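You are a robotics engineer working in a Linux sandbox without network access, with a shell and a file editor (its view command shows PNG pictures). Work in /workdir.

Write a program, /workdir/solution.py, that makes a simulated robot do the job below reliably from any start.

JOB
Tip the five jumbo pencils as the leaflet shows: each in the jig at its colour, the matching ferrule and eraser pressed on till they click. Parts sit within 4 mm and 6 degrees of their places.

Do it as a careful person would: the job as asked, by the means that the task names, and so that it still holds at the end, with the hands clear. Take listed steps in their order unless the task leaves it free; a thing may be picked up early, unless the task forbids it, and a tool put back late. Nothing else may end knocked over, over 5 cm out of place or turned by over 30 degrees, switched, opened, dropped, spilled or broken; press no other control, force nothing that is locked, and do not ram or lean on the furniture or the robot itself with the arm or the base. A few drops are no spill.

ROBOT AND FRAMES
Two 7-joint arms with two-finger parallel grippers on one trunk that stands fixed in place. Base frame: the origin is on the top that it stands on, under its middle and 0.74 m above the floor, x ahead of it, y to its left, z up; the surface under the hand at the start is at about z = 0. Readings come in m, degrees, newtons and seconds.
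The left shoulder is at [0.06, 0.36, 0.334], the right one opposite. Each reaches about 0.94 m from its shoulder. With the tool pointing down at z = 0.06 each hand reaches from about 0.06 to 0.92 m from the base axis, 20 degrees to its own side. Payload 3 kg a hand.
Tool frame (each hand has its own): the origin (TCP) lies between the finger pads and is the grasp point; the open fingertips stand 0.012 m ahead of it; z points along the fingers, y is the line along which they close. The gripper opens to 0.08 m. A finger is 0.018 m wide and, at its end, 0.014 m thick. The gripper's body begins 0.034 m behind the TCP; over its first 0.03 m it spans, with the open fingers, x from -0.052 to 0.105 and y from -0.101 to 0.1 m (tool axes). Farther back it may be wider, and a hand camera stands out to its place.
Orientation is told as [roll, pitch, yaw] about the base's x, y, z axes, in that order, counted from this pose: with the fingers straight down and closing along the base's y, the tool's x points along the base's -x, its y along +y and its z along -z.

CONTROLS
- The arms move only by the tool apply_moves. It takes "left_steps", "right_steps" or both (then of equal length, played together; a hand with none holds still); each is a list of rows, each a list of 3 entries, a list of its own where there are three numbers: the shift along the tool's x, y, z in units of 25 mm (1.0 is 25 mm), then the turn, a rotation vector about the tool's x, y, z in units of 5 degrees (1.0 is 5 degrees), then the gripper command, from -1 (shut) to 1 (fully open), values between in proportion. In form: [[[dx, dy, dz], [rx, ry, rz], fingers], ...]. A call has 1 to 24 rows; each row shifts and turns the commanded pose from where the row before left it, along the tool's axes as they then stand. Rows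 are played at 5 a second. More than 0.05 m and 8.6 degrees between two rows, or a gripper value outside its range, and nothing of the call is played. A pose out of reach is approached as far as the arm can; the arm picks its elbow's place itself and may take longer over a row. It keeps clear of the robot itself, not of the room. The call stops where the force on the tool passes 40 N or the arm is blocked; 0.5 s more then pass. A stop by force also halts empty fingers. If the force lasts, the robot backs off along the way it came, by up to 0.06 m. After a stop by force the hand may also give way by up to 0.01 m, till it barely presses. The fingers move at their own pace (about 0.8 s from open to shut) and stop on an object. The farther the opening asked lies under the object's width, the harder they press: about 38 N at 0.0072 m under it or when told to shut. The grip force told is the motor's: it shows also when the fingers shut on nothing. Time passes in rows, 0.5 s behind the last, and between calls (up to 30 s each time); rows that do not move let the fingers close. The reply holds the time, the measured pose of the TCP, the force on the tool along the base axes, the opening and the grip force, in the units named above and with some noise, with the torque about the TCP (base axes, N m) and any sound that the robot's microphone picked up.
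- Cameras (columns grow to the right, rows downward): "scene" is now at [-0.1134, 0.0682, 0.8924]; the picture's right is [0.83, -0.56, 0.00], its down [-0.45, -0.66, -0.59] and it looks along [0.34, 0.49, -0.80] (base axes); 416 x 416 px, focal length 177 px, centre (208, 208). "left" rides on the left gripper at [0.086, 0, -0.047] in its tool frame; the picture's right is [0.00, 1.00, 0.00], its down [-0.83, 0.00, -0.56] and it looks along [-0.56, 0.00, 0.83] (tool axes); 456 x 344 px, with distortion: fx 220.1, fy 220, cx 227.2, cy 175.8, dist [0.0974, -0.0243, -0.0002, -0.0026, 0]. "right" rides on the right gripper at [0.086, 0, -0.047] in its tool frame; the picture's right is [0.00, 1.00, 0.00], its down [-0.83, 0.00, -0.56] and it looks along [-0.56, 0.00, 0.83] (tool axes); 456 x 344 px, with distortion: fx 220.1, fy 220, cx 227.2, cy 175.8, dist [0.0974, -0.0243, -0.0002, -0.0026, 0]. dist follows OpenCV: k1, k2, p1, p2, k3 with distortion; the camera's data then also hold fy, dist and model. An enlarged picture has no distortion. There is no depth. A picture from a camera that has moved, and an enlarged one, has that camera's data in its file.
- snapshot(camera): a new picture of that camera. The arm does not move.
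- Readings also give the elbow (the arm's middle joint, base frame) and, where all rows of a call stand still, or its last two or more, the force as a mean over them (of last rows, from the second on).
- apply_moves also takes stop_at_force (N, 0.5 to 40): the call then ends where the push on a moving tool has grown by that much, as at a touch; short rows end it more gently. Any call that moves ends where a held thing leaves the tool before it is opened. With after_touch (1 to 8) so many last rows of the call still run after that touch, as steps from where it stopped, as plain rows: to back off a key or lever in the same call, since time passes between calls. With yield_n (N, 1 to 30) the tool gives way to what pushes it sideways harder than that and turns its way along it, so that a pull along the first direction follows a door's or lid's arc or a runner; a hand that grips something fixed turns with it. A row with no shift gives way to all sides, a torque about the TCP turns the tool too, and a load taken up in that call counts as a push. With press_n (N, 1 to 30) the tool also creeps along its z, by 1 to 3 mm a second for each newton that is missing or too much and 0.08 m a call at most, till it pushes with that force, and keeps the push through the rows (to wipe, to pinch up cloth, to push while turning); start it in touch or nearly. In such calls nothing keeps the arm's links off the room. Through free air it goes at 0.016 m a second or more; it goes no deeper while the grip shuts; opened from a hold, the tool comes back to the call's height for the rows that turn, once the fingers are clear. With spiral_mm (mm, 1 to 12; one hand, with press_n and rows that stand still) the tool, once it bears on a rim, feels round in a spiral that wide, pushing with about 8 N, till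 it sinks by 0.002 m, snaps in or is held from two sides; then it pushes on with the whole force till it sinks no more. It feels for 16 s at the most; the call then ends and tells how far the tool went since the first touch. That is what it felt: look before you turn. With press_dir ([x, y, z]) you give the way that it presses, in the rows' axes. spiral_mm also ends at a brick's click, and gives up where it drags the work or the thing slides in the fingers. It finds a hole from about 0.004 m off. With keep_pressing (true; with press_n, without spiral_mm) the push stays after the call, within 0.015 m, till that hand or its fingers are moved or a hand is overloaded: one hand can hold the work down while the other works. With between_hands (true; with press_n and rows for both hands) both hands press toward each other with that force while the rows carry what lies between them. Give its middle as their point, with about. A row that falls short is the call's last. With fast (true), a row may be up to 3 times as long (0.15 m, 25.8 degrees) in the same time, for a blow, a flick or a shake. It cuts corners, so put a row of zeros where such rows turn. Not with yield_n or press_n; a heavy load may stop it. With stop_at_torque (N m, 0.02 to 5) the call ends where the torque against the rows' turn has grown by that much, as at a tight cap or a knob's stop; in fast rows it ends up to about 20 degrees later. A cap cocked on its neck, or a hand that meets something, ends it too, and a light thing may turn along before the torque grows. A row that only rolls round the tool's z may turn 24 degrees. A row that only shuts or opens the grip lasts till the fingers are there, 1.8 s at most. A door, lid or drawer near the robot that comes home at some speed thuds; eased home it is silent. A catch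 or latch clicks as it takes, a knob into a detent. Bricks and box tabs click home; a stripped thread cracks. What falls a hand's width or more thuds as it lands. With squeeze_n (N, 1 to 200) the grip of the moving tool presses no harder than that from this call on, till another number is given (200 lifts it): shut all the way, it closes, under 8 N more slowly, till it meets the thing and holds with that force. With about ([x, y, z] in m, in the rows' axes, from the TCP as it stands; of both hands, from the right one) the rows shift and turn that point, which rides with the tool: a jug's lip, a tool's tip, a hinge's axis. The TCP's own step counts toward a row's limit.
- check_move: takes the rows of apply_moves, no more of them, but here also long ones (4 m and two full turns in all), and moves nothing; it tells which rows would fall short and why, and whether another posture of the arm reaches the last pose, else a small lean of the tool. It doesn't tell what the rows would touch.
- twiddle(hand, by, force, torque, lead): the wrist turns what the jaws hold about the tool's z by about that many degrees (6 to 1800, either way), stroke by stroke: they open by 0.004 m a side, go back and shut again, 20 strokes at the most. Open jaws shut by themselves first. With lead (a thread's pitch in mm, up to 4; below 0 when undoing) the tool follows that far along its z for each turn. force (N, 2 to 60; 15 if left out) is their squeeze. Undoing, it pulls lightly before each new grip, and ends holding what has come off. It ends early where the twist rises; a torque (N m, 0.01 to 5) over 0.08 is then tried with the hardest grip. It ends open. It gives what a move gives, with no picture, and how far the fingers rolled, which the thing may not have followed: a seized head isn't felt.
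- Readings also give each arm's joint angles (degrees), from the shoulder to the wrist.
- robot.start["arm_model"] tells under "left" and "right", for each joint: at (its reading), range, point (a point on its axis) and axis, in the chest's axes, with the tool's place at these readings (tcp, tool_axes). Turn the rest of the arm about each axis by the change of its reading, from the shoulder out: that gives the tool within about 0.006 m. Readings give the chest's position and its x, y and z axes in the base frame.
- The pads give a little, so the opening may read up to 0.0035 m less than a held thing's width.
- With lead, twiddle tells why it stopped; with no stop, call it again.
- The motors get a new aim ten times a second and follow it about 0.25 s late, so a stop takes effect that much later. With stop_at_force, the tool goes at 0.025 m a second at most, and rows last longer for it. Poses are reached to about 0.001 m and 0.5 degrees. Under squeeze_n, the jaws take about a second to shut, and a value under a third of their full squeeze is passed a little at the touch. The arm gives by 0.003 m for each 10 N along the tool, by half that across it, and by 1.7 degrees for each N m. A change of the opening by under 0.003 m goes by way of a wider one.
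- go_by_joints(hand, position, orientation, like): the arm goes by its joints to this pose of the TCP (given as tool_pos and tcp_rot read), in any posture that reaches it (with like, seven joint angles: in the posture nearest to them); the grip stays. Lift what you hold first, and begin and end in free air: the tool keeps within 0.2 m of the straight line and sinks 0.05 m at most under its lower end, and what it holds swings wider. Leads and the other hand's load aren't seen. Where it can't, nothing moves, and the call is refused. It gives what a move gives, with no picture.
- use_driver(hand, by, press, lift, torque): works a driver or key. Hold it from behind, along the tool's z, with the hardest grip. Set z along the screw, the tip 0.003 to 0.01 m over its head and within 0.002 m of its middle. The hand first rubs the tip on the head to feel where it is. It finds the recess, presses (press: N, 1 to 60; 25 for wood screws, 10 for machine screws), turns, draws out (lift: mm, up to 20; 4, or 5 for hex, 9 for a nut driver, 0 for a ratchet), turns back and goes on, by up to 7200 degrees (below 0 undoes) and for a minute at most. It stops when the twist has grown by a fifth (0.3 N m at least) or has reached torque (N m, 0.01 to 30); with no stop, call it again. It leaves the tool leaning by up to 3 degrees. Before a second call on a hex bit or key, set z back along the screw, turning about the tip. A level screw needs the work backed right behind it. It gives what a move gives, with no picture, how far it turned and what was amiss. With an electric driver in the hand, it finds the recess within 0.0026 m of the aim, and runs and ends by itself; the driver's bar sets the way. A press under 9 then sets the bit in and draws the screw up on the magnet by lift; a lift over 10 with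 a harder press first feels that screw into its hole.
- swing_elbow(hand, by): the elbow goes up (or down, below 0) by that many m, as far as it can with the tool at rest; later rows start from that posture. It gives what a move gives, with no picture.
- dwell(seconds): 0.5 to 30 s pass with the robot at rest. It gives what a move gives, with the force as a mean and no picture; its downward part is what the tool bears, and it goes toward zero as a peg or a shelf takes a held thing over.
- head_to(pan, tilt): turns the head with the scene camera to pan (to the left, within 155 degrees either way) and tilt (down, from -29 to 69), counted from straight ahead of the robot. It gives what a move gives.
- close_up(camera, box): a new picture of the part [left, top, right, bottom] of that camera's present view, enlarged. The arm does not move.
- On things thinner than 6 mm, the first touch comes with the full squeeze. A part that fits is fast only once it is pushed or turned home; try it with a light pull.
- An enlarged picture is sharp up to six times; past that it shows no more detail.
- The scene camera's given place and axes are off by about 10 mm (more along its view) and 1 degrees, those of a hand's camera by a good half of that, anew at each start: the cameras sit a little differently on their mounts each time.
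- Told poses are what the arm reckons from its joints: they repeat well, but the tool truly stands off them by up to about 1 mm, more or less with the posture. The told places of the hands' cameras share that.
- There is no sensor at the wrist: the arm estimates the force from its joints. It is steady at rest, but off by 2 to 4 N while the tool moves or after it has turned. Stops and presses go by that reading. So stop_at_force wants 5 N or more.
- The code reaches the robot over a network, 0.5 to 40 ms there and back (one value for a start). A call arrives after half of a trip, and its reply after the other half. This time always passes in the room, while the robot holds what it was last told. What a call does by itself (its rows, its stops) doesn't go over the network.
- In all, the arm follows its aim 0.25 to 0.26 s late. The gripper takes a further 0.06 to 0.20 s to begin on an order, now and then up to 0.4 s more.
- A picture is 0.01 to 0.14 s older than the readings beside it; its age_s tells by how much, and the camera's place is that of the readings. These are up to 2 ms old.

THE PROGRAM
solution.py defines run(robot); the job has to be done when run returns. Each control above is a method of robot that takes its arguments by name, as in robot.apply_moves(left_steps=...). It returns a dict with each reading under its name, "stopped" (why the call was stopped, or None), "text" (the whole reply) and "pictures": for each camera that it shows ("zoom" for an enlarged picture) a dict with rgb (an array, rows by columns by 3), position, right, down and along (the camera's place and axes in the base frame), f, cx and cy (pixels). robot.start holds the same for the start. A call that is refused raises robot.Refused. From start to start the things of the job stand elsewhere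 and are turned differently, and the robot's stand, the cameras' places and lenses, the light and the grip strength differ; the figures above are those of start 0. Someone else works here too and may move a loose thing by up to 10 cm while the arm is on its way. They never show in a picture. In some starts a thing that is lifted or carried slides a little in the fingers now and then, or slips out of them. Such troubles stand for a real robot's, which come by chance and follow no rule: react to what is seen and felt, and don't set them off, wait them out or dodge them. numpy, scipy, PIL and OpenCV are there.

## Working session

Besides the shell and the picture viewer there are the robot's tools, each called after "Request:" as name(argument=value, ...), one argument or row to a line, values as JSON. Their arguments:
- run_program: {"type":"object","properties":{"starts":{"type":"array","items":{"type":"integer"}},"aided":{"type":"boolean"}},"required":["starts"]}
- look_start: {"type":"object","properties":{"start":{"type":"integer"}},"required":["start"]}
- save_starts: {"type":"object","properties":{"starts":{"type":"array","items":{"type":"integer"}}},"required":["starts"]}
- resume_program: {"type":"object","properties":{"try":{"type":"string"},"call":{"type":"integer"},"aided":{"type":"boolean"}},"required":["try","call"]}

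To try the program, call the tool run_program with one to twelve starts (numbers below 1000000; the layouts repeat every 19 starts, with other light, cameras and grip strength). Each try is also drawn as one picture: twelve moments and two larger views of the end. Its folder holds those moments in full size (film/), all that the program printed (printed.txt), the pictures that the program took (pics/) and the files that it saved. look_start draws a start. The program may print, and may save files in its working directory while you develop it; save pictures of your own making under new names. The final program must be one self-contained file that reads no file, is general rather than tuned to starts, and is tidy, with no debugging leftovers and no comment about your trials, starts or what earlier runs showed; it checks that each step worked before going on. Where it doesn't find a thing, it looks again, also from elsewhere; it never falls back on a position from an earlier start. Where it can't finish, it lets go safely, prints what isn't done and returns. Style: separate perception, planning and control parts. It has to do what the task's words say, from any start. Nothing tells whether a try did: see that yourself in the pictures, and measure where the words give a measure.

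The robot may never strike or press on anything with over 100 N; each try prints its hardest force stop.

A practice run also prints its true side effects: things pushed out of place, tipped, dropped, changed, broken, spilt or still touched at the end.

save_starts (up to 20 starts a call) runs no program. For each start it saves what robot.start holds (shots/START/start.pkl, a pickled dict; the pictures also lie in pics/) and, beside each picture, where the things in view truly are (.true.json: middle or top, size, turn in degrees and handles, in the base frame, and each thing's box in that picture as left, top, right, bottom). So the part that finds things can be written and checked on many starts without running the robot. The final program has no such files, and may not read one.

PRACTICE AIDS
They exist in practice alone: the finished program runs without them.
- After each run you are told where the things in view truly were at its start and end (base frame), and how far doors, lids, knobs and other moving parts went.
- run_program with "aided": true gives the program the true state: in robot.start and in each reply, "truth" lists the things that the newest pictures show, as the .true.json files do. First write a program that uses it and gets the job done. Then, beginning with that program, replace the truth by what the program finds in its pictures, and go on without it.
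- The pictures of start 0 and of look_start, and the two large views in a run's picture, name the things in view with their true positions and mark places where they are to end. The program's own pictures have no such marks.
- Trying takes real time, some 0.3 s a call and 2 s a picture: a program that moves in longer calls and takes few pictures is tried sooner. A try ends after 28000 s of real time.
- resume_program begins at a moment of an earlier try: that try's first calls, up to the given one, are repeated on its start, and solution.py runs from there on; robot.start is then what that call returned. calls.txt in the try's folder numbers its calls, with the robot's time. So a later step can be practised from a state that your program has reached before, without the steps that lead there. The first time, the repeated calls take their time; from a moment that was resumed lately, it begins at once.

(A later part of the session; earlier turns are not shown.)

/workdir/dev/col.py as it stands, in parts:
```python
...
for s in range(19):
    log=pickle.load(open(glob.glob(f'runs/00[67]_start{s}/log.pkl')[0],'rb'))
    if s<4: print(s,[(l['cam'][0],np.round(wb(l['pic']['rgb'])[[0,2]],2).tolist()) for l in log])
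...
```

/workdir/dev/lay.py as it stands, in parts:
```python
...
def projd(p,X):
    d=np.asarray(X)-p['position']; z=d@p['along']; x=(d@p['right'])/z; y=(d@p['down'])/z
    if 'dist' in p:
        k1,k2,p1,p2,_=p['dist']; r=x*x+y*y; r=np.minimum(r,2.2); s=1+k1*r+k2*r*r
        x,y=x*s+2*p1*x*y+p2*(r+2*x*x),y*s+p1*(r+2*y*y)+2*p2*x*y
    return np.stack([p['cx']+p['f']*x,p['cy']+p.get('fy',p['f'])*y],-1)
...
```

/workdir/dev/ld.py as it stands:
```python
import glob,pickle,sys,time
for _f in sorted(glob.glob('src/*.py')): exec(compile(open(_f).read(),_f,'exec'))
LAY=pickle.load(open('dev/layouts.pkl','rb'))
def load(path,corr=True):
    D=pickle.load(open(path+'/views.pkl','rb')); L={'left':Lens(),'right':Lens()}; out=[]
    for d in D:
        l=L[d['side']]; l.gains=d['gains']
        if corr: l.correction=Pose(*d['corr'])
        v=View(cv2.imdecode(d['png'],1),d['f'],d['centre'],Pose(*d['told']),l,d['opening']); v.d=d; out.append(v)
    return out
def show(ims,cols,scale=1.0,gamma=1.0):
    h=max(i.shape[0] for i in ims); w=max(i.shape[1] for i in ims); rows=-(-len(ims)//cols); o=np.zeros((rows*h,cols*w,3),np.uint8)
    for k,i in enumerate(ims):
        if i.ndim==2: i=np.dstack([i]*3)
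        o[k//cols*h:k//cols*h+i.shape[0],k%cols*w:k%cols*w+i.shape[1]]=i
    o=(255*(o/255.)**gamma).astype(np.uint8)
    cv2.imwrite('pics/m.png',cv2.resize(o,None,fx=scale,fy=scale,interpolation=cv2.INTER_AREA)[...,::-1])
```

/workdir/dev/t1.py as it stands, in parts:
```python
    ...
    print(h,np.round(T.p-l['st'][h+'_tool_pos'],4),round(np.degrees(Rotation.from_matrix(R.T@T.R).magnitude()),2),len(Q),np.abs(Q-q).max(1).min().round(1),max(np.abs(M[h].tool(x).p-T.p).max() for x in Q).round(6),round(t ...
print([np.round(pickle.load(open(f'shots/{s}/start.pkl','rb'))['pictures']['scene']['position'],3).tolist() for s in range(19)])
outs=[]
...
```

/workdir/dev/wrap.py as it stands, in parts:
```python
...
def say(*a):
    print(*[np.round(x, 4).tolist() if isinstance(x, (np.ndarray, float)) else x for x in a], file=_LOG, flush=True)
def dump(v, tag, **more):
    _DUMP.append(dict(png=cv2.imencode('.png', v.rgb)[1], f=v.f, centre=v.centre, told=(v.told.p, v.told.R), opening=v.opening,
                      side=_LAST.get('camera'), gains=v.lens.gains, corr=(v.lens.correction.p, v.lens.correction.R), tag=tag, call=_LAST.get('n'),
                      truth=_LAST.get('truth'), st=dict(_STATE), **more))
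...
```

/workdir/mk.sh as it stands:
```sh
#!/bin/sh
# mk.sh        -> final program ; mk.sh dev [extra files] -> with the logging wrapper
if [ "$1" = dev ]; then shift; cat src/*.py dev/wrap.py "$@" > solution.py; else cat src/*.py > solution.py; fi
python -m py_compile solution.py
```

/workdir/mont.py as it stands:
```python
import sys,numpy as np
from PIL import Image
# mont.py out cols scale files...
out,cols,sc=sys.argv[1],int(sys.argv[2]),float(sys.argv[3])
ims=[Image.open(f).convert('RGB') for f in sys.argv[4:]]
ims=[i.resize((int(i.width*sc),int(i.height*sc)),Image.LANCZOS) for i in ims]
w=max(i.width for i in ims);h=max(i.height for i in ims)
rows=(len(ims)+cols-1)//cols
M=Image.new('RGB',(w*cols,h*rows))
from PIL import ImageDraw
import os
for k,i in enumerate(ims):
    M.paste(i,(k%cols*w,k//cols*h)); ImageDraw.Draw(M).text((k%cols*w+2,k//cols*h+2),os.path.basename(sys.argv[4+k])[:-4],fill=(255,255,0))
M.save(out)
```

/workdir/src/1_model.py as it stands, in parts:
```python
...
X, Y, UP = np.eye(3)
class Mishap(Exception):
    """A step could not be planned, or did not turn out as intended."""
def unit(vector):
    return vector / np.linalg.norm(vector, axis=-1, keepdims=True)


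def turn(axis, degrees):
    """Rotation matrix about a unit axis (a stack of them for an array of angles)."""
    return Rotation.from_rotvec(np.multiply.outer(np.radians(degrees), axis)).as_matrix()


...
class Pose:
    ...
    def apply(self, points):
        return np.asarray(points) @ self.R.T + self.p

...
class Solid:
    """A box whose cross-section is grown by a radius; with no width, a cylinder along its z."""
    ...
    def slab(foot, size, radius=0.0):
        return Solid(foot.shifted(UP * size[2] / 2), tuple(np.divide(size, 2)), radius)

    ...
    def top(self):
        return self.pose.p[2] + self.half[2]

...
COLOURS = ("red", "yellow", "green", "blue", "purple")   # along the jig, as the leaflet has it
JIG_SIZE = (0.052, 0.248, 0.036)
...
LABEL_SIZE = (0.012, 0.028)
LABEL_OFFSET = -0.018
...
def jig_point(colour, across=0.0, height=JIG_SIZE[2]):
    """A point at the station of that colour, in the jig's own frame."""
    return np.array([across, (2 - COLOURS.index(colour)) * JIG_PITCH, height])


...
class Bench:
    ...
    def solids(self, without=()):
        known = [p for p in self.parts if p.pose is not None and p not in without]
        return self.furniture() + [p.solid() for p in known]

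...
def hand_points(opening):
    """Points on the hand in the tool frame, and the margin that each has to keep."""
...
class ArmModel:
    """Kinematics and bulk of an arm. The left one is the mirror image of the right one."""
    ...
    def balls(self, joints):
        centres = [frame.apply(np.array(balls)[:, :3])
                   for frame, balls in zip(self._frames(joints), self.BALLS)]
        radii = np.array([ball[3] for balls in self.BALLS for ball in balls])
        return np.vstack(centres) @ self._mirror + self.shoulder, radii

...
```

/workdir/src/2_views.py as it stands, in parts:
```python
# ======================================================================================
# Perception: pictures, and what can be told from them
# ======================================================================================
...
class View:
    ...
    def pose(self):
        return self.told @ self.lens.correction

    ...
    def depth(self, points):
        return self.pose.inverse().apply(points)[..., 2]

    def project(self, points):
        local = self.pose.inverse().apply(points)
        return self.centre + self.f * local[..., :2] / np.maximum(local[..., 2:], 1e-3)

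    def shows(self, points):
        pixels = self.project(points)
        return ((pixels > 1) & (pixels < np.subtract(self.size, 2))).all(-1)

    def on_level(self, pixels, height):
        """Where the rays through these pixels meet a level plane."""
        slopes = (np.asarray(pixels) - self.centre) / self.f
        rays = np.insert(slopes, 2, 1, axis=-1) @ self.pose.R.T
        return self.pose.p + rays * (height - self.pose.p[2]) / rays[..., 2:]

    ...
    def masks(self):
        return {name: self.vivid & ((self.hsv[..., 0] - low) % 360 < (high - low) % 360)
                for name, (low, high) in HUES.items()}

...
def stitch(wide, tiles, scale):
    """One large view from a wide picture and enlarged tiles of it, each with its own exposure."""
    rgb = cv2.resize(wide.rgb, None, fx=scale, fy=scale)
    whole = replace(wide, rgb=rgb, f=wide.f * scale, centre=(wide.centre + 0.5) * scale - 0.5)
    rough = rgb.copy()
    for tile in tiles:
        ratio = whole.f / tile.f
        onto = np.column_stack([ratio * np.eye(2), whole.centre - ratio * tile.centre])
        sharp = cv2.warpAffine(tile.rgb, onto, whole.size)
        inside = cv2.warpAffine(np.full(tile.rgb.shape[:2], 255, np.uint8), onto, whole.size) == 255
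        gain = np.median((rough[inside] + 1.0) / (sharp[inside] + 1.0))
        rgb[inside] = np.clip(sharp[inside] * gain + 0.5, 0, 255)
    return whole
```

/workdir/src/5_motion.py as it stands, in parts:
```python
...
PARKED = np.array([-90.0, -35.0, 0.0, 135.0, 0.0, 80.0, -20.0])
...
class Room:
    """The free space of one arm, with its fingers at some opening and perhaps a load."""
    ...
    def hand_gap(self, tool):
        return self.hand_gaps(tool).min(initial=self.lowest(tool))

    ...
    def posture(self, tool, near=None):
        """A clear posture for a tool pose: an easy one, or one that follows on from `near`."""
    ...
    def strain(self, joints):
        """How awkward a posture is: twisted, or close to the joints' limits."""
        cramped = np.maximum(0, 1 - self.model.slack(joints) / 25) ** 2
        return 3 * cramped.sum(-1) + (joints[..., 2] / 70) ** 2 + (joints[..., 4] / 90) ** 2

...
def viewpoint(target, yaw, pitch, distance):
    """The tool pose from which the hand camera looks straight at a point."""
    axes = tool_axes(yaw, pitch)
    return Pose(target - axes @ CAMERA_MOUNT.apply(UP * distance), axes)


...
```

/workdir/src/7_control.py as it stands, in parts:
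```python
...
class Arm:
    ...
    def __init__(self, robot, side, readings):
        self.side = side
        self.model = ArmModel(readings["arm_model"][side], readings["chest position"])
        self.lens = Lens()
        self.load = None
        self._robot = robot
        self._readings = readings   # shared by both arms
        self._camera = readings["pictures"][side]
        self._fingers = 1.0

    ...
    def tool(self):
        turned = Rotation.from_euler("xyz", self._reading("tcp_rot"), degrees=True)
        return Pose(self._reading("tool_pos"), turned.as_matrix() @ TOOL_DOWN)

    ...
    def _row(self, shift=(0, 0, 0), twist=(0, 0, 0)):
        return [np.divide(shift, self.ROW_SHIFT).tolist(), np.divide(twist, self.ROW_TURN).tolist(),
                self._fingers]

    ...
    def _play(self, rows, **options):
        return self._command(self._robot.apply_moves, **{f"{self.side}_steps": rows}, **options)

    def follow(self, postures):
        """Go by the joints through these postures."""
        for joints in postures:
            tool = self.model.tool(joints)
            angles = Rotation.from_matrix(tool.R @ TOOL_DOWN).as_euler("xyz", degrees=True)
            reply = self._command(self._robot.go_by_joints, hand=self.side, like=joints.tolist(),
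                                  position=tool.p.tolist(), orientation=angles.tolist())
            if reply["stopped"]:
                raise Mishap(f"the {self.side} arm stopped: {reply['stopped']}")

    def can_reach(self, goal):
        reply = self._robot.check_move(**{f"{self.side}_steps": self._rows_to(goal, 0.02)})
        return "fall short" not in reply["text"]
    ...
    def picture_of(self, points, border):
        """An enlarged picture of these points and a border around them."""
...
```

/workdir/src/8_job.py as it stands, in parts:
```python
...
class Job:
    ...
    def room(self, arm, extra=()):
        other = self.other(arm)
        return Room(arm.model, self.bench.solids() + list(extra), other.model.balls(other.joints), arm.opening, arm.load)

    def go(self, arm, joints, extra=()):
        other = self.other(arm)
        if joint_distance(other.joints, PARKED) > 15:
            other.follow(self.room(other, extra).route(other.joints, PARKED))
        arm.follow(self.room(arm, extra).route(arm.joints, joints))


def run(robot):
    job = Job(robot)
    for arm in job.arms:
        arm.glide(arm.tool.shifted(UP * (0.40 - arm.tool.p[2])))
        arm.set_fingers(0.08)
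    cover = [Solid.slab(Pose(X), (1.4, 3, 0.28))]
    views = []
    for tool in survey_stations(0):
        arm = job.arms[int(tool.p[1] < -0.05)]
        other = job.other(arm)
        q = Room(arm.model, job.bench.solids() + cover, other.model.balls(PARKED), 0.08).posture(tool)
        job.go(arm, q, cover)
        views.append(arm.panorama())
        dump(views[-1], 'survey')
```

View /workdir/pics/m.png

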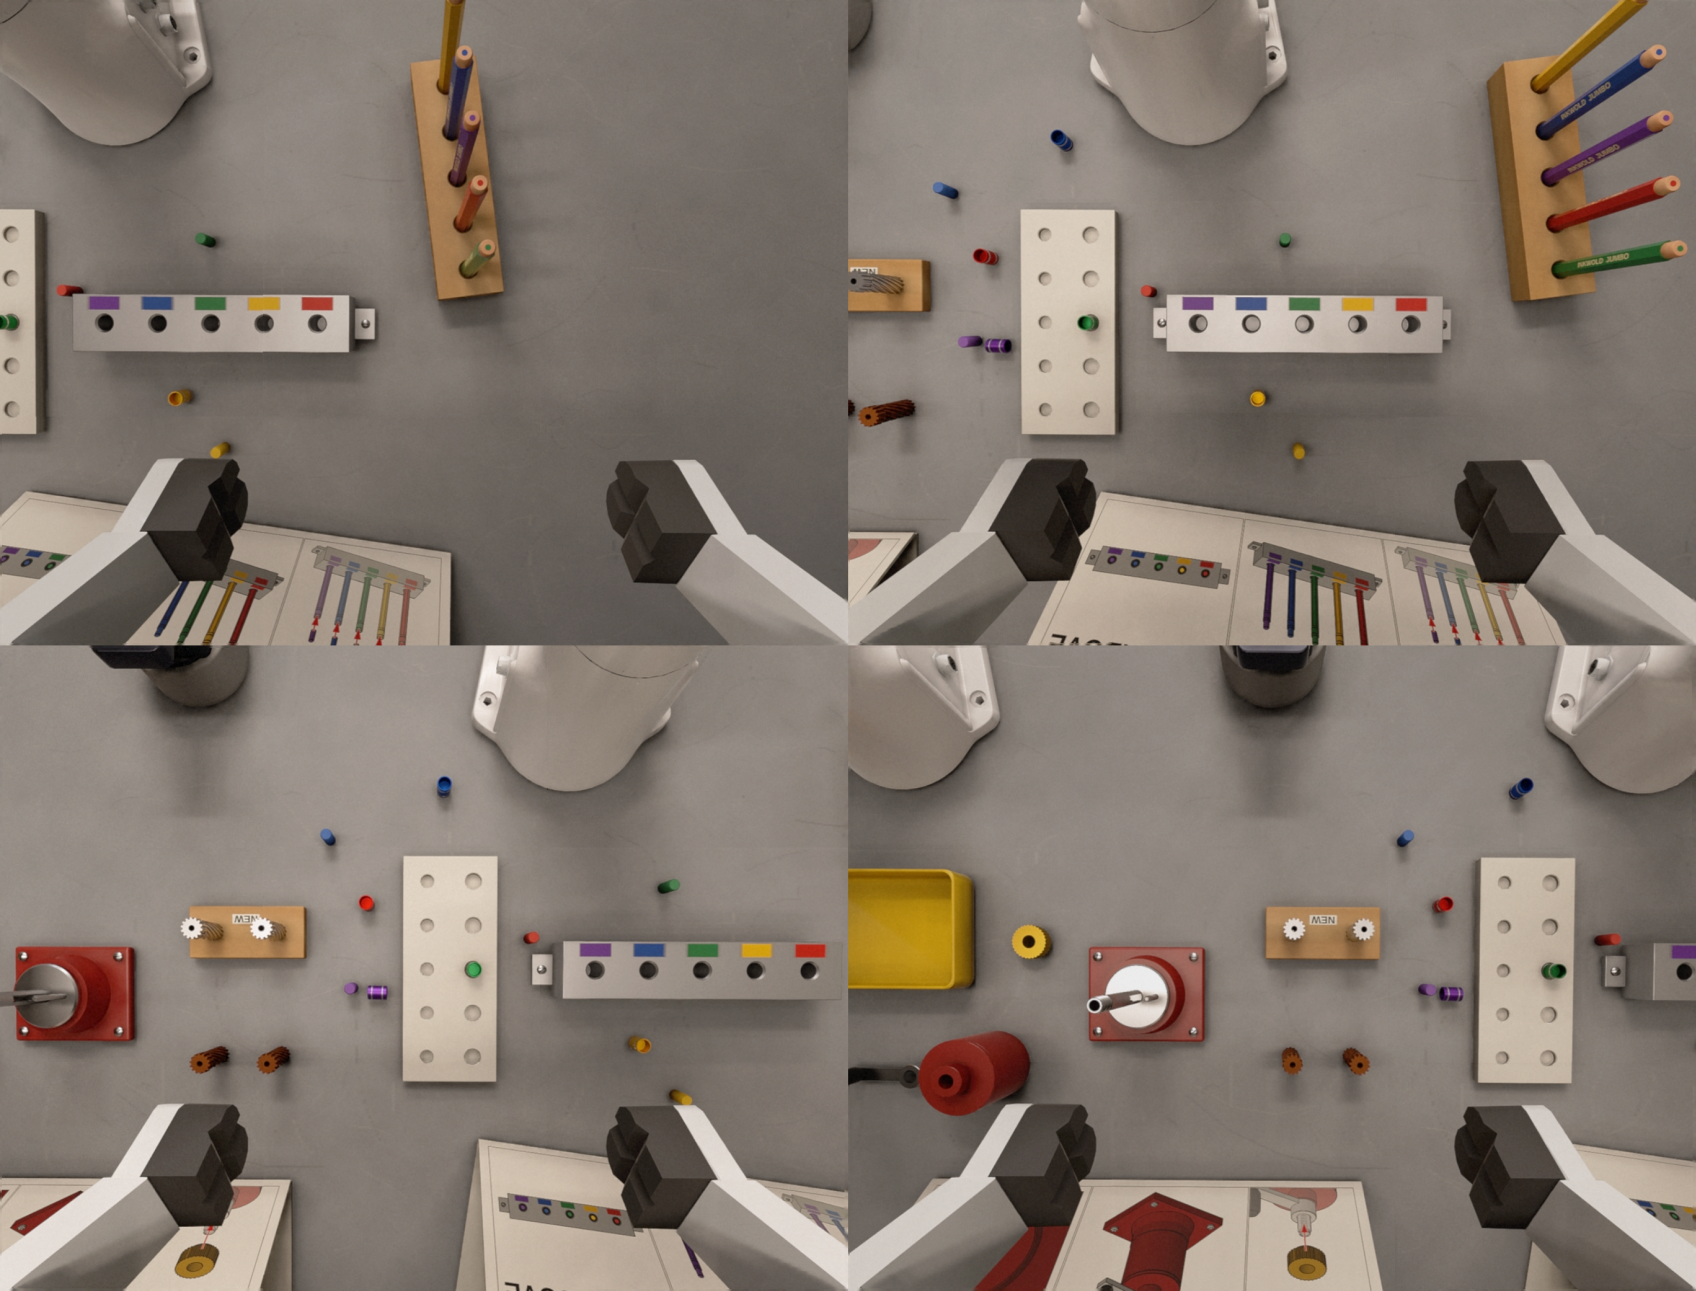

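```bash
cd /workdir && python - <<'E'
s=open('src/2_views.py').read()
a=s.index("        ratio = whole.f / tile.f"); b=s.index("        gain = np.median")
s=s[:a]+'''        corners = np.float32([(0, 0), (1, 0), (1, 1), (0, 1)]) * np.float32(tile.size)
        placed = np.float32(whole.project(tile.on_level(corners, 0)))
        onto = cv2.getPerspectiveTransform(corners, placed)
        sharp = cv2.warpPerspective(tile.rgb, onto, whole.size)
        inside = cv2.warpPerspective(np.ones(tile.rgb.shape[:2]), onto, whole.size) > 0.999
'''+s[b:]
s+='''

def contours(mask):
    found, _ = cv2.findContours(mask.astype(np.uint8), cv2.RETR_EXTERNAL, cv2.CHAIN_APPROX_NONE)
    return [outline[:, 0] for outline in found]


# --- The jig, which also serves to calibrate the cameras

def label_spots(view):
    """(colour, pixel) of each patch that has the size of a label on the jig's top."""
    for colour in COLOURS:
        for outline in contours(view.masks[colour]):
            if len(outline) < 40:
                continue
            edge = view.on_level(outline, JIG_SIZE[2])
            flat = np.float32(edge[:, :2] * 1000)
            sides, moments = np.sort(cv2.minAreaRect(flat)[1]), cv2.moments(flat)
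            if view.shows(edge).all() and np.abs(sides / 1000 - LABEL_SIZE).max() < 0.0022 \\
                    and moments["m00"] > 0.87 * sides.prod():
                middle = np.array([moments["m10"], moments["m01"]]) / moments["m00"] / 1000
                yield colour, view.project(np.r_[middle, JIG_SIZE[2]])


def labels_of(view, spots, jig, tolerance):
    """The spots that lie where a jig at this pose has its labels."""
    return [(colour, pixel) for colour, pixel in spots if np.linalg.norm(
        view.on_level(pixel, JIG_SIZE[2]) - jig.apply(jig_point(colour, LABEL_OFFSET))) < tolerance]


def find_jig(views):
    """The jig's rough pose, from the view that shows most of its row of labels; or None."""
    best, most = None, 3
    for view in views:
        spots = list(label_spots(view))
        for (first, a), (second, b) in itertools.combinations(spots, 2):
            if first == second:
                continue
            a, b = view.on_level([a, b], JIG_SIZE[2])
            axes = np.column_stack([np.cross(unit(a - b), UP), unit(a - b), UP])
            jig = Pose(a - axes @ jig_point(first, LABEL_OFFSET), axes)
            count = len(labels_of(view, spots, jig, 0.004))
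            if count > most:
                best, most = jig, count
    return best


def calibrate(lens, views, rough_jig):
    """Correct the lens so that its views agree on the jig's labels; gives the jig's pose."""
    sightings = [(view, jig_point(colour, LABEL_OFFSET), pixel) for view in views
                 for colour, pixel in labels_of(view, label_spots(view), rough_jig, 0.035)]
    if len({view for view, _, _ in sightings}) < 4:
        raise Mishap("the jig's labels were seen too seldom to calibrate a camera")

    def errors(values):
        lens.correction = Pose(values[:3], Rotation.from_rotvec(values[3:6]).as_matrix())
        jig = rough_jig @ Pose(values[6:9], turn(UP, np.degrees(values[9])))
        misses = [(view.project(jig.apply(label)) - pixel) * view.depth(jig.apply(label)) / view.f
                  for view, label, pixel in sightings]
        return np.r_[np.ravel(misses) / 0.0003, values[:3] / 0.015, values[8] / 0.0005]

    best = least_squares(errors, np.zeros(10), x_scale=0.01, loss="soft_l1").x
    if np.median(np.abs(errors(best))) > 2:
        raise Mishap("the views of the jig do not agree")
    return rough_jig @ Pose(best[6:9] * (1, 1, 0), turn(UP, np.degrees(best[9])))
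'''
open('src/2_views.py','w').write(s)
s=open('src/5_motion.py').read()
s+='''

def calibration_postures(room, target, count=9):
    """Postures from which the camera sees a point in ways that differ as much as possible."""
    tools = [viewpoint(target, yaw, pitch, distance) for distance in (0.27, 0.35, 0.43)
             for yaw in range(-180, 180, 30) for pitch in (0, 20, 40, 55)]
    options = [(tool, room.posture(tool)) for tool in tools if room.hand_gap(tool) > 0.02]
    options = [(tool, q) for tool, q in options if q is not None and room.strain(q) < 1.5]
    chosen = options[:1]
    while len(chosen) < min(count, len(options)):
        chosen.append(max(options, key=lambda option: min(
            np.linalg.norm(option[0].R - tool.R) for tool, _ in chosen)))
    return sorted((q for _, q in chosen), key=lambda q: q[-1])
'''
open('src/5_motion.py','w').write(s)
s=open('src/7_control.py').read()
s=s.replace('''                raise Mishap(f"the {self.side} arm stopped: {reply['stopped']}")

    def can_reach''','''                raise Mishap(f"the {self.side} arm stopped: {reply['stopped']}")
        self._play([self._row()])

    def can_reach''')
open('src/7_control.py','w').write(s)
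s=open('src/8_job.py').read()
s=s.replace("Solid.slab(Pose(X), (1.4, 3, 0.28))","Solid.slab(Pose(X), (3, 3, 0.28))")
s+='''    jig = find_jig(views); say('jig', jig.p)
    cover = [Solid.slab(Pose(X), (3, 3, 0.16)), Solid.slab(Pose(X * (jig.p[0] + 0.6)), (1, 3, 0.27))]
    labels = jig.apply([jig_point(c, LABEL_OFFSET) for c in COLOURS])
    for arm in job.arms[::-1]:
        other = job.other(arm); vs = [v for v in views if v.lens is arm.lens]
        for q in calibration_postures(Room(arm.model, job.bench.solids() + cover, other.model.balls(PARKED), 0.08), labels[2]):
            job.go(arm, q, cover)
            vs.append(arm.picture_of(labels, 0.03)); dump(vs[-1], 'cal')
        j = calibrate(arm.lens, vs, jig); say('cal', j.p, arm.lens.correction.p); dump(vs[-1], 'last')
'''
open('src/8_job.py','w').write(s)
E
./mk.sh dev; python -c "
exec(open('dev/ld.py').read())
for s in (0,1):
  V=load('runs/012_start%d'%s); print([len(list(label_spots(v))) for v in V],find_jig(V))"
```

```text
[5, 4, 5, 0, 0, 0] Pose(p=array([ 2.95821575e-01,  4.70434359e-01, -2.08166817e-17]), R=array([[ 0.99999754,  0.0022164 ,  0.        ],
       [-0.0022164 ,  0.99999754,  0.        ],
       [ 0.        ,  0.        ,  1.        ]]))
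[0, 1, 5, 5, 4, 1] Pose(p=array([ 3.00269944e-01,  1.92671884e-02, -2.08166817e-17]), R=array([[ 0.99996695,  0.00813026,  0.        ],
       [-0.00813026,  0.99996695,  0.        ],
       [ 0.        ,  0.        ,  1.        ]]))
```

Request:
run_program(
  starts=[19,20],
  aided=true,
)

```text
start 19: the program ran to its end; ended at 82 s after 112 calls; force stops 1, the hardest at 40 N; side effects: none; picture: runs/013_start19/film.png
truly, at the start (base frame, m): jumbo pencil middle [0.213, 0.697, 0.077], turned -83.0 degrees; jumbo pencil middle [0.088, 0.681, 0.077], turned -58.0 degrees; jumbo pencil middle [0.255, 0.702, 0.077], turned -33.0 degrees; jumbo pencil middle [0.13, 0.686, 0.077], turned -8.0 degrees; jumbo pencil middle [0.171, 0.692, 0.077], turned 17.0 degrees; eraser plug middle [0.275, 0.323, 0.011], turned -91.0 degrees; ferrule middle [0.376, 0.428, 0.009], turned -179.0 degrees; eraser plug middle [0.428, 0.467, 0.011], turned -176.0 degrees; eraser plug middle [0.225, 0.453, 0.011], turned 116.0 degrees; leaflet middle [0.609, -0.12, 0.133], turned -90.0 degrees; jumbo pencil block middle [0.171, 0.692, 0.016], turned -83.0 degrees; cutter board middle [0.27, 0.05, 0.012], turned -90.0 degrees; tip board middle [0.305, 0.245, 0.006], turned -90.0 degrees; bell housing middle [0.4, -0.27, 0.034], turned -90.0 degrees
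truly, at the end (base frame, m): jumbo pencil middle [0.213, 0.697, 0.077], turned -83.0 degrees; jumbo pencil middle [0.088, 0.681, 0.077], turned -58.0 degrees; jumbo pencil middle [0.255, 0.702, 0.077], turned -33.0 degrees; jumbo pencil middle [0.13, 0.686, 0.077], turned -8.0 degrees; jumbo pencil middle [0.171, 0.692, 0.077], turned 17.0 degrees; eraser plug middle [0.275, 0.323, 0.011], turned -91.0 degrees; ferrule middle [0.376, 0.428, 0.009], turned -179.0 degrees; eraser plug middle [0.428, 0.467, 0.011], turned -176.0 degrees; eraser plug middle [0.225, 0.453, 0.011], turned 116.0 degrees; ferrule middle [0.328, 0.175, 0.007], turned 179.0 degrees; eraser plug middle [0.324, 0.15, 0.011], turned -66.0 degrees; leaflet middle [0.609, -0.12, 0.133], turned -90.0 degrees; rusty cutter middle [0.39, 0.08, 0.021], turned -90.0 degrees; rusty cutter middle [0.39, 0.02, 0.021], turned -90.0 degrees; jumbo pencil block middle [0.171, 0.692, 0.016], turned -83.0 degrees
CRASH e "solution.py", line 733, in follow
    raise Mishap(f"the {self.side} arm stopped: {reply['stopped']}")
<run_path>.Mishap: the right arm stopped: stopped (right hand): the force on the tool passed its limit at 40 N (the readings are from after the stop); the commanded pose is now the measured one

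start 20: the program ran to its end; ended at 153 s after 176 calls; force stops 0; side effects: none; picture: runs/013_start20/film.png
truly, at the start (base frame, m): jumbo pencil middle [0.379, 0.249, 0.077], turned -81.0 degrees; jumbo pencil middle [0.255, 0.23, 0.077], turned -56.0 degrees; jumbo pencil middle [0.421, 0.256, 0.077], turned -31.0 degrees; jumbo pencil middle [0.296, 0.236, 0.077], turned -6.0 degrees; jumbo pencil middle [0.338, 0.243, 0.077], turned 19.0 degrees; leaflet middle [0.61, 0.077, 0.133], turned -88.0 degrees; leaflet middle [0.609, -0.57, 0.133], turned -90.0 degrees; jumbo pencil block middle [0.338, 0.243, 0.016], turned -81.0 degrees; tip board middle [0.305, -0.205, 0.006], turned -90.0 degrees; cutter board middle [0.27, -0.4, 0.012], turned -90.0 degrees
truly, at the end (base frame, m): jumbo pencil middle [0.338, 0.243, 0.077], turned 19.0 degrees; eraser plug middle [0.409, 0.071, 0.011], turned 115.0 degrees; ferrule middle [0.381, -0.125, 0.009], turned -88.0 degrees; eraser plug middle [0.309, -0.138, 0.005], turned 176.0 degrees; ferrule middle [0.238, -0.118, 0.009], turned -160.0 degrees; ferrule middle [0.347, -0.183, 0.017], turned -90.0 degrees; tip board middle [0.305, -0.205, 0.006], turned -90.0 degrees; jumbo pencil block middle [0.338, 0.243, 0.016], turned -81.0 degrees; leaflet middle [0.61, 0.077, 0.133], turned -88.0 degrees
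```

```bash
cd /workdir && for s in 19 20; do grep -v '^   #.*F \[' runs/013_start$s/o.txt | cut -c1-250; done; cat > dev/t2.py <<'E'
exec(open('dev/ld.py').read())
for path in sys.argv[1:]:
    V=load(path,False); jig=find_jig([v for v in V if v.d['tag']=='survey'])
    for side in('left','right'):
        vs=[v for v in V if v.d['side']==side and v.d['tag'] in('survey','cal')]
        j=calibrate(vs[0].lens,vs,jig); out=[]
        for v in vs:
            e=[v.on_level(px,.036)-j.apply(jig_point(c,LABEL_OFFSET)) for c,px in labels_of(v,label_spots(v),j,0.01)]
            out.append('%d:%.1f'%(len(e),np.linalg.norm(e,axis=1).max()*1000) if e else '-')
        print(path[-7:],side[0],(j.p*1000).round(1)[:2],round(np.degrees(j.R[1,0]),2),(vs[0].lens.correction.p*1000).round(1),' '.join(out))
print(vs[-1].size,vs[-1].f)
E
python dev/t2.py runs/013_start*
```

```text
jig [0.315, 0.4638, -0.0]
cal [0.304, 0.4707, -0.0] [0.0023, 0.0008, -0.0128]
Traceback (most recent call last):
  File "solution.py", line 887, in run
    try: _real_run(_Proxy(robot))
         ~~~~~~~~~^^^^^^^^^^^^^^^
  File "solution.py", line 847, in run
    job.go(arm, q, cover)
    ~~~~~~^^^^^^^^^^^^^^^
  File "solution.py", line 823, in go
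    other.follow(self.room(other, extra).route(other.joints, PARKED))
    ~~~~~~~~~~~~^^^^^^^^^^^^^^^^^^^^^^^^^^^^^^^^^^^^^^^^^^^^^^^^^^^^^
  File "solution.py", line 733, in follow
    raise Mishap(f"the {self.side} arm stopped: {reply['stopped']}")
<run_path>.Mishap: the right arm stopped: stopped (right hand): the force on the tool passed its limit at 40 N (the readings are from after the stop); the commanded pose is now the measured one

END real 104 cpu 7 sim 81.6
jig [0.2988, 0.0147, -0.0]
cal [0.3049, 0.0188, -0.0] [0.0012, 0.0074, -0.0013]
cal [0.3048, 0.0186, -0.0] [0.0014, 0.0055, -0.0004]
END real 179 cpu 9 sim 152.6
start19 l [300.4 465.3] 0.02 [ 0.1 -0.1  7.4] 5:0.5 4:0.2 4:0.3 1:0.1
start19 r [304.  470.7] -0.54 [  2.3   0.8 -12.8] - - 2:0.4 2:0.9 5:1.4 5:0.7 4:0.5 4:0.4
start20 l [304.8  18.6] -0.01 [ 1.4  5.5 -0.4] - 1:0.3 4:0.1 3:0.3 4:0.6 5:0.7 3:0.4 5:0.4 5:0.4 4:0.4 5:0.2 4:0.2 4:0.7
start20 r [304.9  18.8] -0.05 [ 1.2  7.4 -1.3] 4:0.8 1:1.0 5:1.0 2:0.4 5:1.0 2:0.6 5:1.0 4:0.3 4:0.6 4:0.9 2:0.4
(456, 347) 598.6
```

```bash
cd /workdir && grep '#' runs/013_start19/o.txt | tail -19 | cut -c1-150; grep -c ' go ' runs/013_start20/o.txt; ls runs/013_start19/film | tail -4; rm pics/m.png; python mont.py pics/m.png 2 0.7 $(ls runs/013_start19/film/*.png | tail -2)
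```

```text
   #78 ap r 50.0 [0.3438, -0.4397, 0.3428] [-0.1, 33.8, -0.2] q [-13, -23, 2, 139, -6, 97, -11] F [-1.4, 2.2, 1.5] 0.08   
   #89 go r 55.5 [0.545, -0.0725, 0.3064] [4.5, 8.7, 140.7] q [11, 6, 23, 116, -13, 62, -100] F [5.4, -3.3, -0.5] 0.08 {'dq': 2.7}  
   #90 go r 58.3 [0.2968, 0.3843, 0.373] [0.1, 40.0, -90.3] q [30, 35, 50, 92, -24, 26, -186] F [3.7, -4.8, -2.8] 0.08 {'dq': 2.2}  
   #91 ap r 59.0 [0.2969, 0.3841, 0.3732] [0.1, 40.0, -89.7] q [29, 35, 51, 92, -24, 27, -187] F [4.4, -5.0, -2.7] 0.08   
   #93 go r 60.6 [0.2974, 0.2997, 0.3408] [0.1, 54.9, -89.9] q [9, 32, 60, 119, -34, -5, -182] F [3.2, -6.3, -2.1] 0.08 {'dq': 3.9}  
   #94 ap r 61.3 [0.2975, 0.2996, 0.3408] [0.0, 54.9, -89.9] q [9, 32, 60, 119, -34, -4, -182] F [4.2, -6.0, -2.2] 0.08   
   #96 go r 64.0 [0.2972, 0.2999, 0.5408] [0.0, 54.9, -90.0] q [-10, 32, 91, 105, -30, 23, -184] F [4.7, -5.4, -3.7] 0.08 {'dq': 2.3}  
   #97 go r 65.7 [0.3941, 0.3226, 0.406] [-30.3, 14.8, -151.5] q [16, 36, 59, 87, -18, 44, -142] F [6.8, -6.5, -0.3] 0.08 {'dq': 0.5}  
   #98 go r 67.5 [0.4219, 0.3207, 0.3205] [-11.9, -8.5, 163.7] q [41, 40, 28, 69, -8, 64, -99] F [8.7, -2.0, -1.2] 0.08 {'dq': 1.1}  
   #99 go r 69.2 [0.3744, 0.3289, 0.3451] [-0.1, 0.0, 120.1] q [69, 44, -7, 51, 5, 85, -56] F [8.8, -2.2, -2.7] 0.08 {'dq': 1.2}  
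   #100 ap r 69.9 [0.3746, 0.3287, 0.3446] [-0.1, 0.0, 120.0] q [69, 44, -7, 51, 5, 85, -56] F [8.0, -2.3, -2.0] 0.08   
   #102 go r 72.3 [0.3655, 0.3402, 0.3359] [32.4, 4.8, 37.5] q [57, 36, 4, 71, 32, 67, 13] F [4.6, 0.1, 0.4] 0.08 {'dq': 1.3}  
   #103 go r 74.7 [0.3784, 0.3221, 0.3412] [0.0, 55.0, -60.2] q [42, 28, 18, 91, 57, 48, 82] F [-3.4, 6.0, 3.3] 0.08 {'dq': 0.4}  
   #104 ap r 75.4 [0.3783, 0.3222, 0.3408] [0.1, 54.9, -59.9] q [42, 28, 18, 91, 57, 48, 82] F [-3.8, 5.6, 3.6] 0.08   
   #106 go r 77.0 [0.3324, 0.4021, 0.2925] [-0.1, 39.8, -59.8] q [69, 41, -5, 73, 47, 51, 100] F [-2.2, 4.3, 2.6] 0.08 {'dq': 1.3}  
   #107 ap r 77.7 [0.3325, 0.4021, 0.2927] [0.0, 39.9, -59.8] q [69, 40, -5, 73, 47, 51, 100] F [-1.8, 3.3, 3.3] 0.08   
   #109 go r 78.5 [0.3325, 0.4021, 0.2926] [0.0, 39.9, -59.8] q [69, 40, -5, 73, 47, 51, 100] F [-2.0, 3.3, 3.1] 0.08 {'dq': 1.2}  
   #110 ap r 79.2 [0.3325, 0.4021, 0.2926] [0.0, 39.9, -59.8] q [69, 40, -5, 73, 47, 51, 100] F [-1.9, 4.0, 2.6] 0.08   
   #112 go r 81.6 [0.6564, 0.0604, 0.3698] [18.4, 28.5, -54.6] q [32, 23, -4, 88, 37, 57, 72] F [-6.6, 3.5, -0.3] 0.08 {'dq': 3.5} stopped (right hand
67
08_61s.png
09_66s.png
10_78s.png
11_82s.png
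```

View /workdir/pics/m.png

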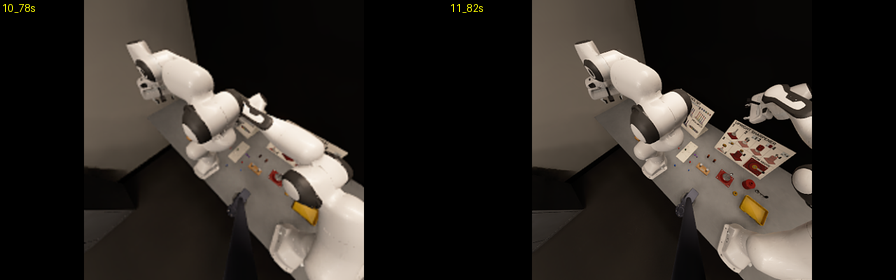

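```bash
cd /workdir && cat > /tmp/a.py <<'E'
exec(open('dev/ld.py').read())
sys.path.insert(0,'dev'); from lay import projd
st=pickle.load(open('shots/0/start.pkl','rb')); m=ArmModel(st['arm_model']['right'],st['chest position'])
q=np.array([32, 23, -4, 88, 37, 57, 72.]); c,r=m.balls(q); print('arm',(c[:,0]+r).max(),'hand',m.tool(q).apply(hand_points(0.08)[0])[:,0].max())
ims=[]
for s in range(19):
    p=pickle.load(open(f'shots/{s}/start.pkl','rb'))['pictures']['scene']
    Xg,Yg=np.meshgrid(np.arange(1.1,-0.3,-0.007),np.arange(1.4,-1.4,-0.007),indexing='ij')
    uv=projd(p,np.stack([Xg,Yg,0*Xg],-1)).astype(np.float32); im=cv2.remap(p['rgb'],uv[...,0],uv[...,1],1)
    for x in(0.8,0.7): im[int((1.1-x)/.007),::6]=(255,0,0)
    im[::6,int(.5/.007)]=(0,255,0); im[::6,int(2.3/.007)]=(0,255,0)
    cv2.putText(im,str(s),(2,15),0,0.5,(255,255,0)); ims.append(im)
    print(s,[t['centre'][0] for t in LAY[s] if t['name']=='leaflet'],end=' ')
show(ims,4,1,0.5)
E
rm pics/m.png; python /tmp/a.py
```

```text
arm 0.7105464085627774 hand 0.7679485823313301
0 [0.595, 0.609] 1 [0.61, 0.609] 2 [0.541, 0.559] 3 [0.569, 0.609] 4 [0.526, 0.609] 5 [0.584, 0.609] 6 [0.609, 0.591] 7 [0.609, 0.566] 8 [0.605] 9 [0.596] 10 [0.529, 0.559] 11 [0.609, 0.603] 12 [0.609, 0.606] 13 [0.506, 0.609] 14 [0.532, 0.609] 15 [0.564, 0.559] 16 [0.596] 17 [0.587] 18 [0.605, 0.609] 
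```

View /workdir/pics/m.png

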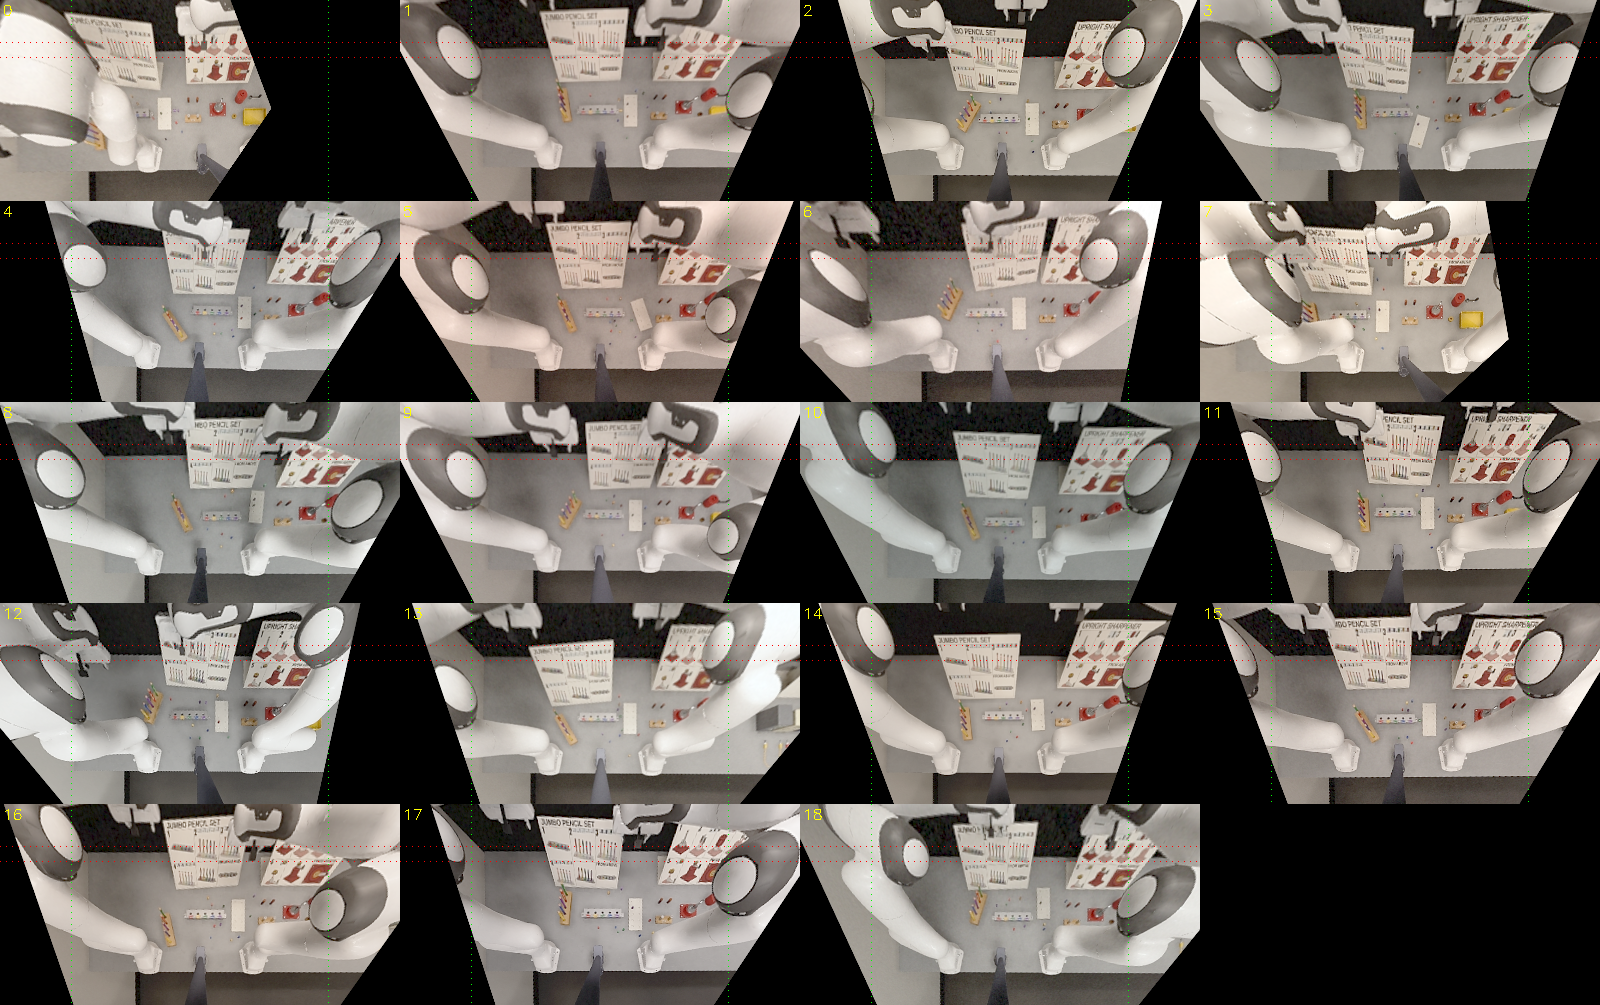

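```bash
cd /workdir && cat > /tmp/a.py <<'E'
exec(open('dev/ld.py').read())
sys.path.insert(0,'dev'); from lay import projd
ims=[]
for s in range(19):
    log=pickle.load(open(glob.glob(f'runs/00[67]_start{s}/log.pkl')[0],'rb'))
    p=max([l['pic'] for l in log if l['cam']=='left' and 'dist' in l['pic']],key=lambda p:p['position'][1])
    im=p['rgb'].copy()
    for y in(0.6,0.7,0.8,0.9):
        u,v=projd(p,[0.3,y,0]); cv2.putText(im,'|%.1f'%y,(int(u)-2,int(v)),0,0.4,(255,255,0))
    im=im[:,200:].copy(); cv2.putText(im,str(s),(2,15),0,0.5,(255,255,0)); ims.append(im)
    print(s,[t['centre'][:2] for t in LAY[s] if t['name'] in('cutter board','jumbo pencil block')])
show(ims,7,0.8,0.6)
E
rm pics/m.png; python /tmp/a.py
```

```text
0 [[0.27, 0.05], [0.171, 0.692]]
1 [[0.27, -0.4], [0.338, 0.243]]
2 [[0.273, 0.223]]
3 [[0.309, 0.28]]
4 [[0.27, -0.5], [0.197, 0.166]]
5 [[0.279, 0.227], [0.27, -0.45]]
6 [[0.367, 0.296]]
7 [[0.277, 0.612], [0.27, -0.05]]
8 [[0.307, 0.135], [0.27, -0.55]]
9 [[0.31, 0.197], [0.27, -0.45]]
10 [[0.244, 0.193]]
11 [[0.288, 0.223]]
12 [[0.357, 0.318]]
13 [[0.27, -0.4]]
14 []
15 [[0.209, 0.209]]
16 [[0.27, -0.45]]
17 [[0.341, 0.217]]
18 [[0.36, 0.159], [0.27, -0.5]]
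```

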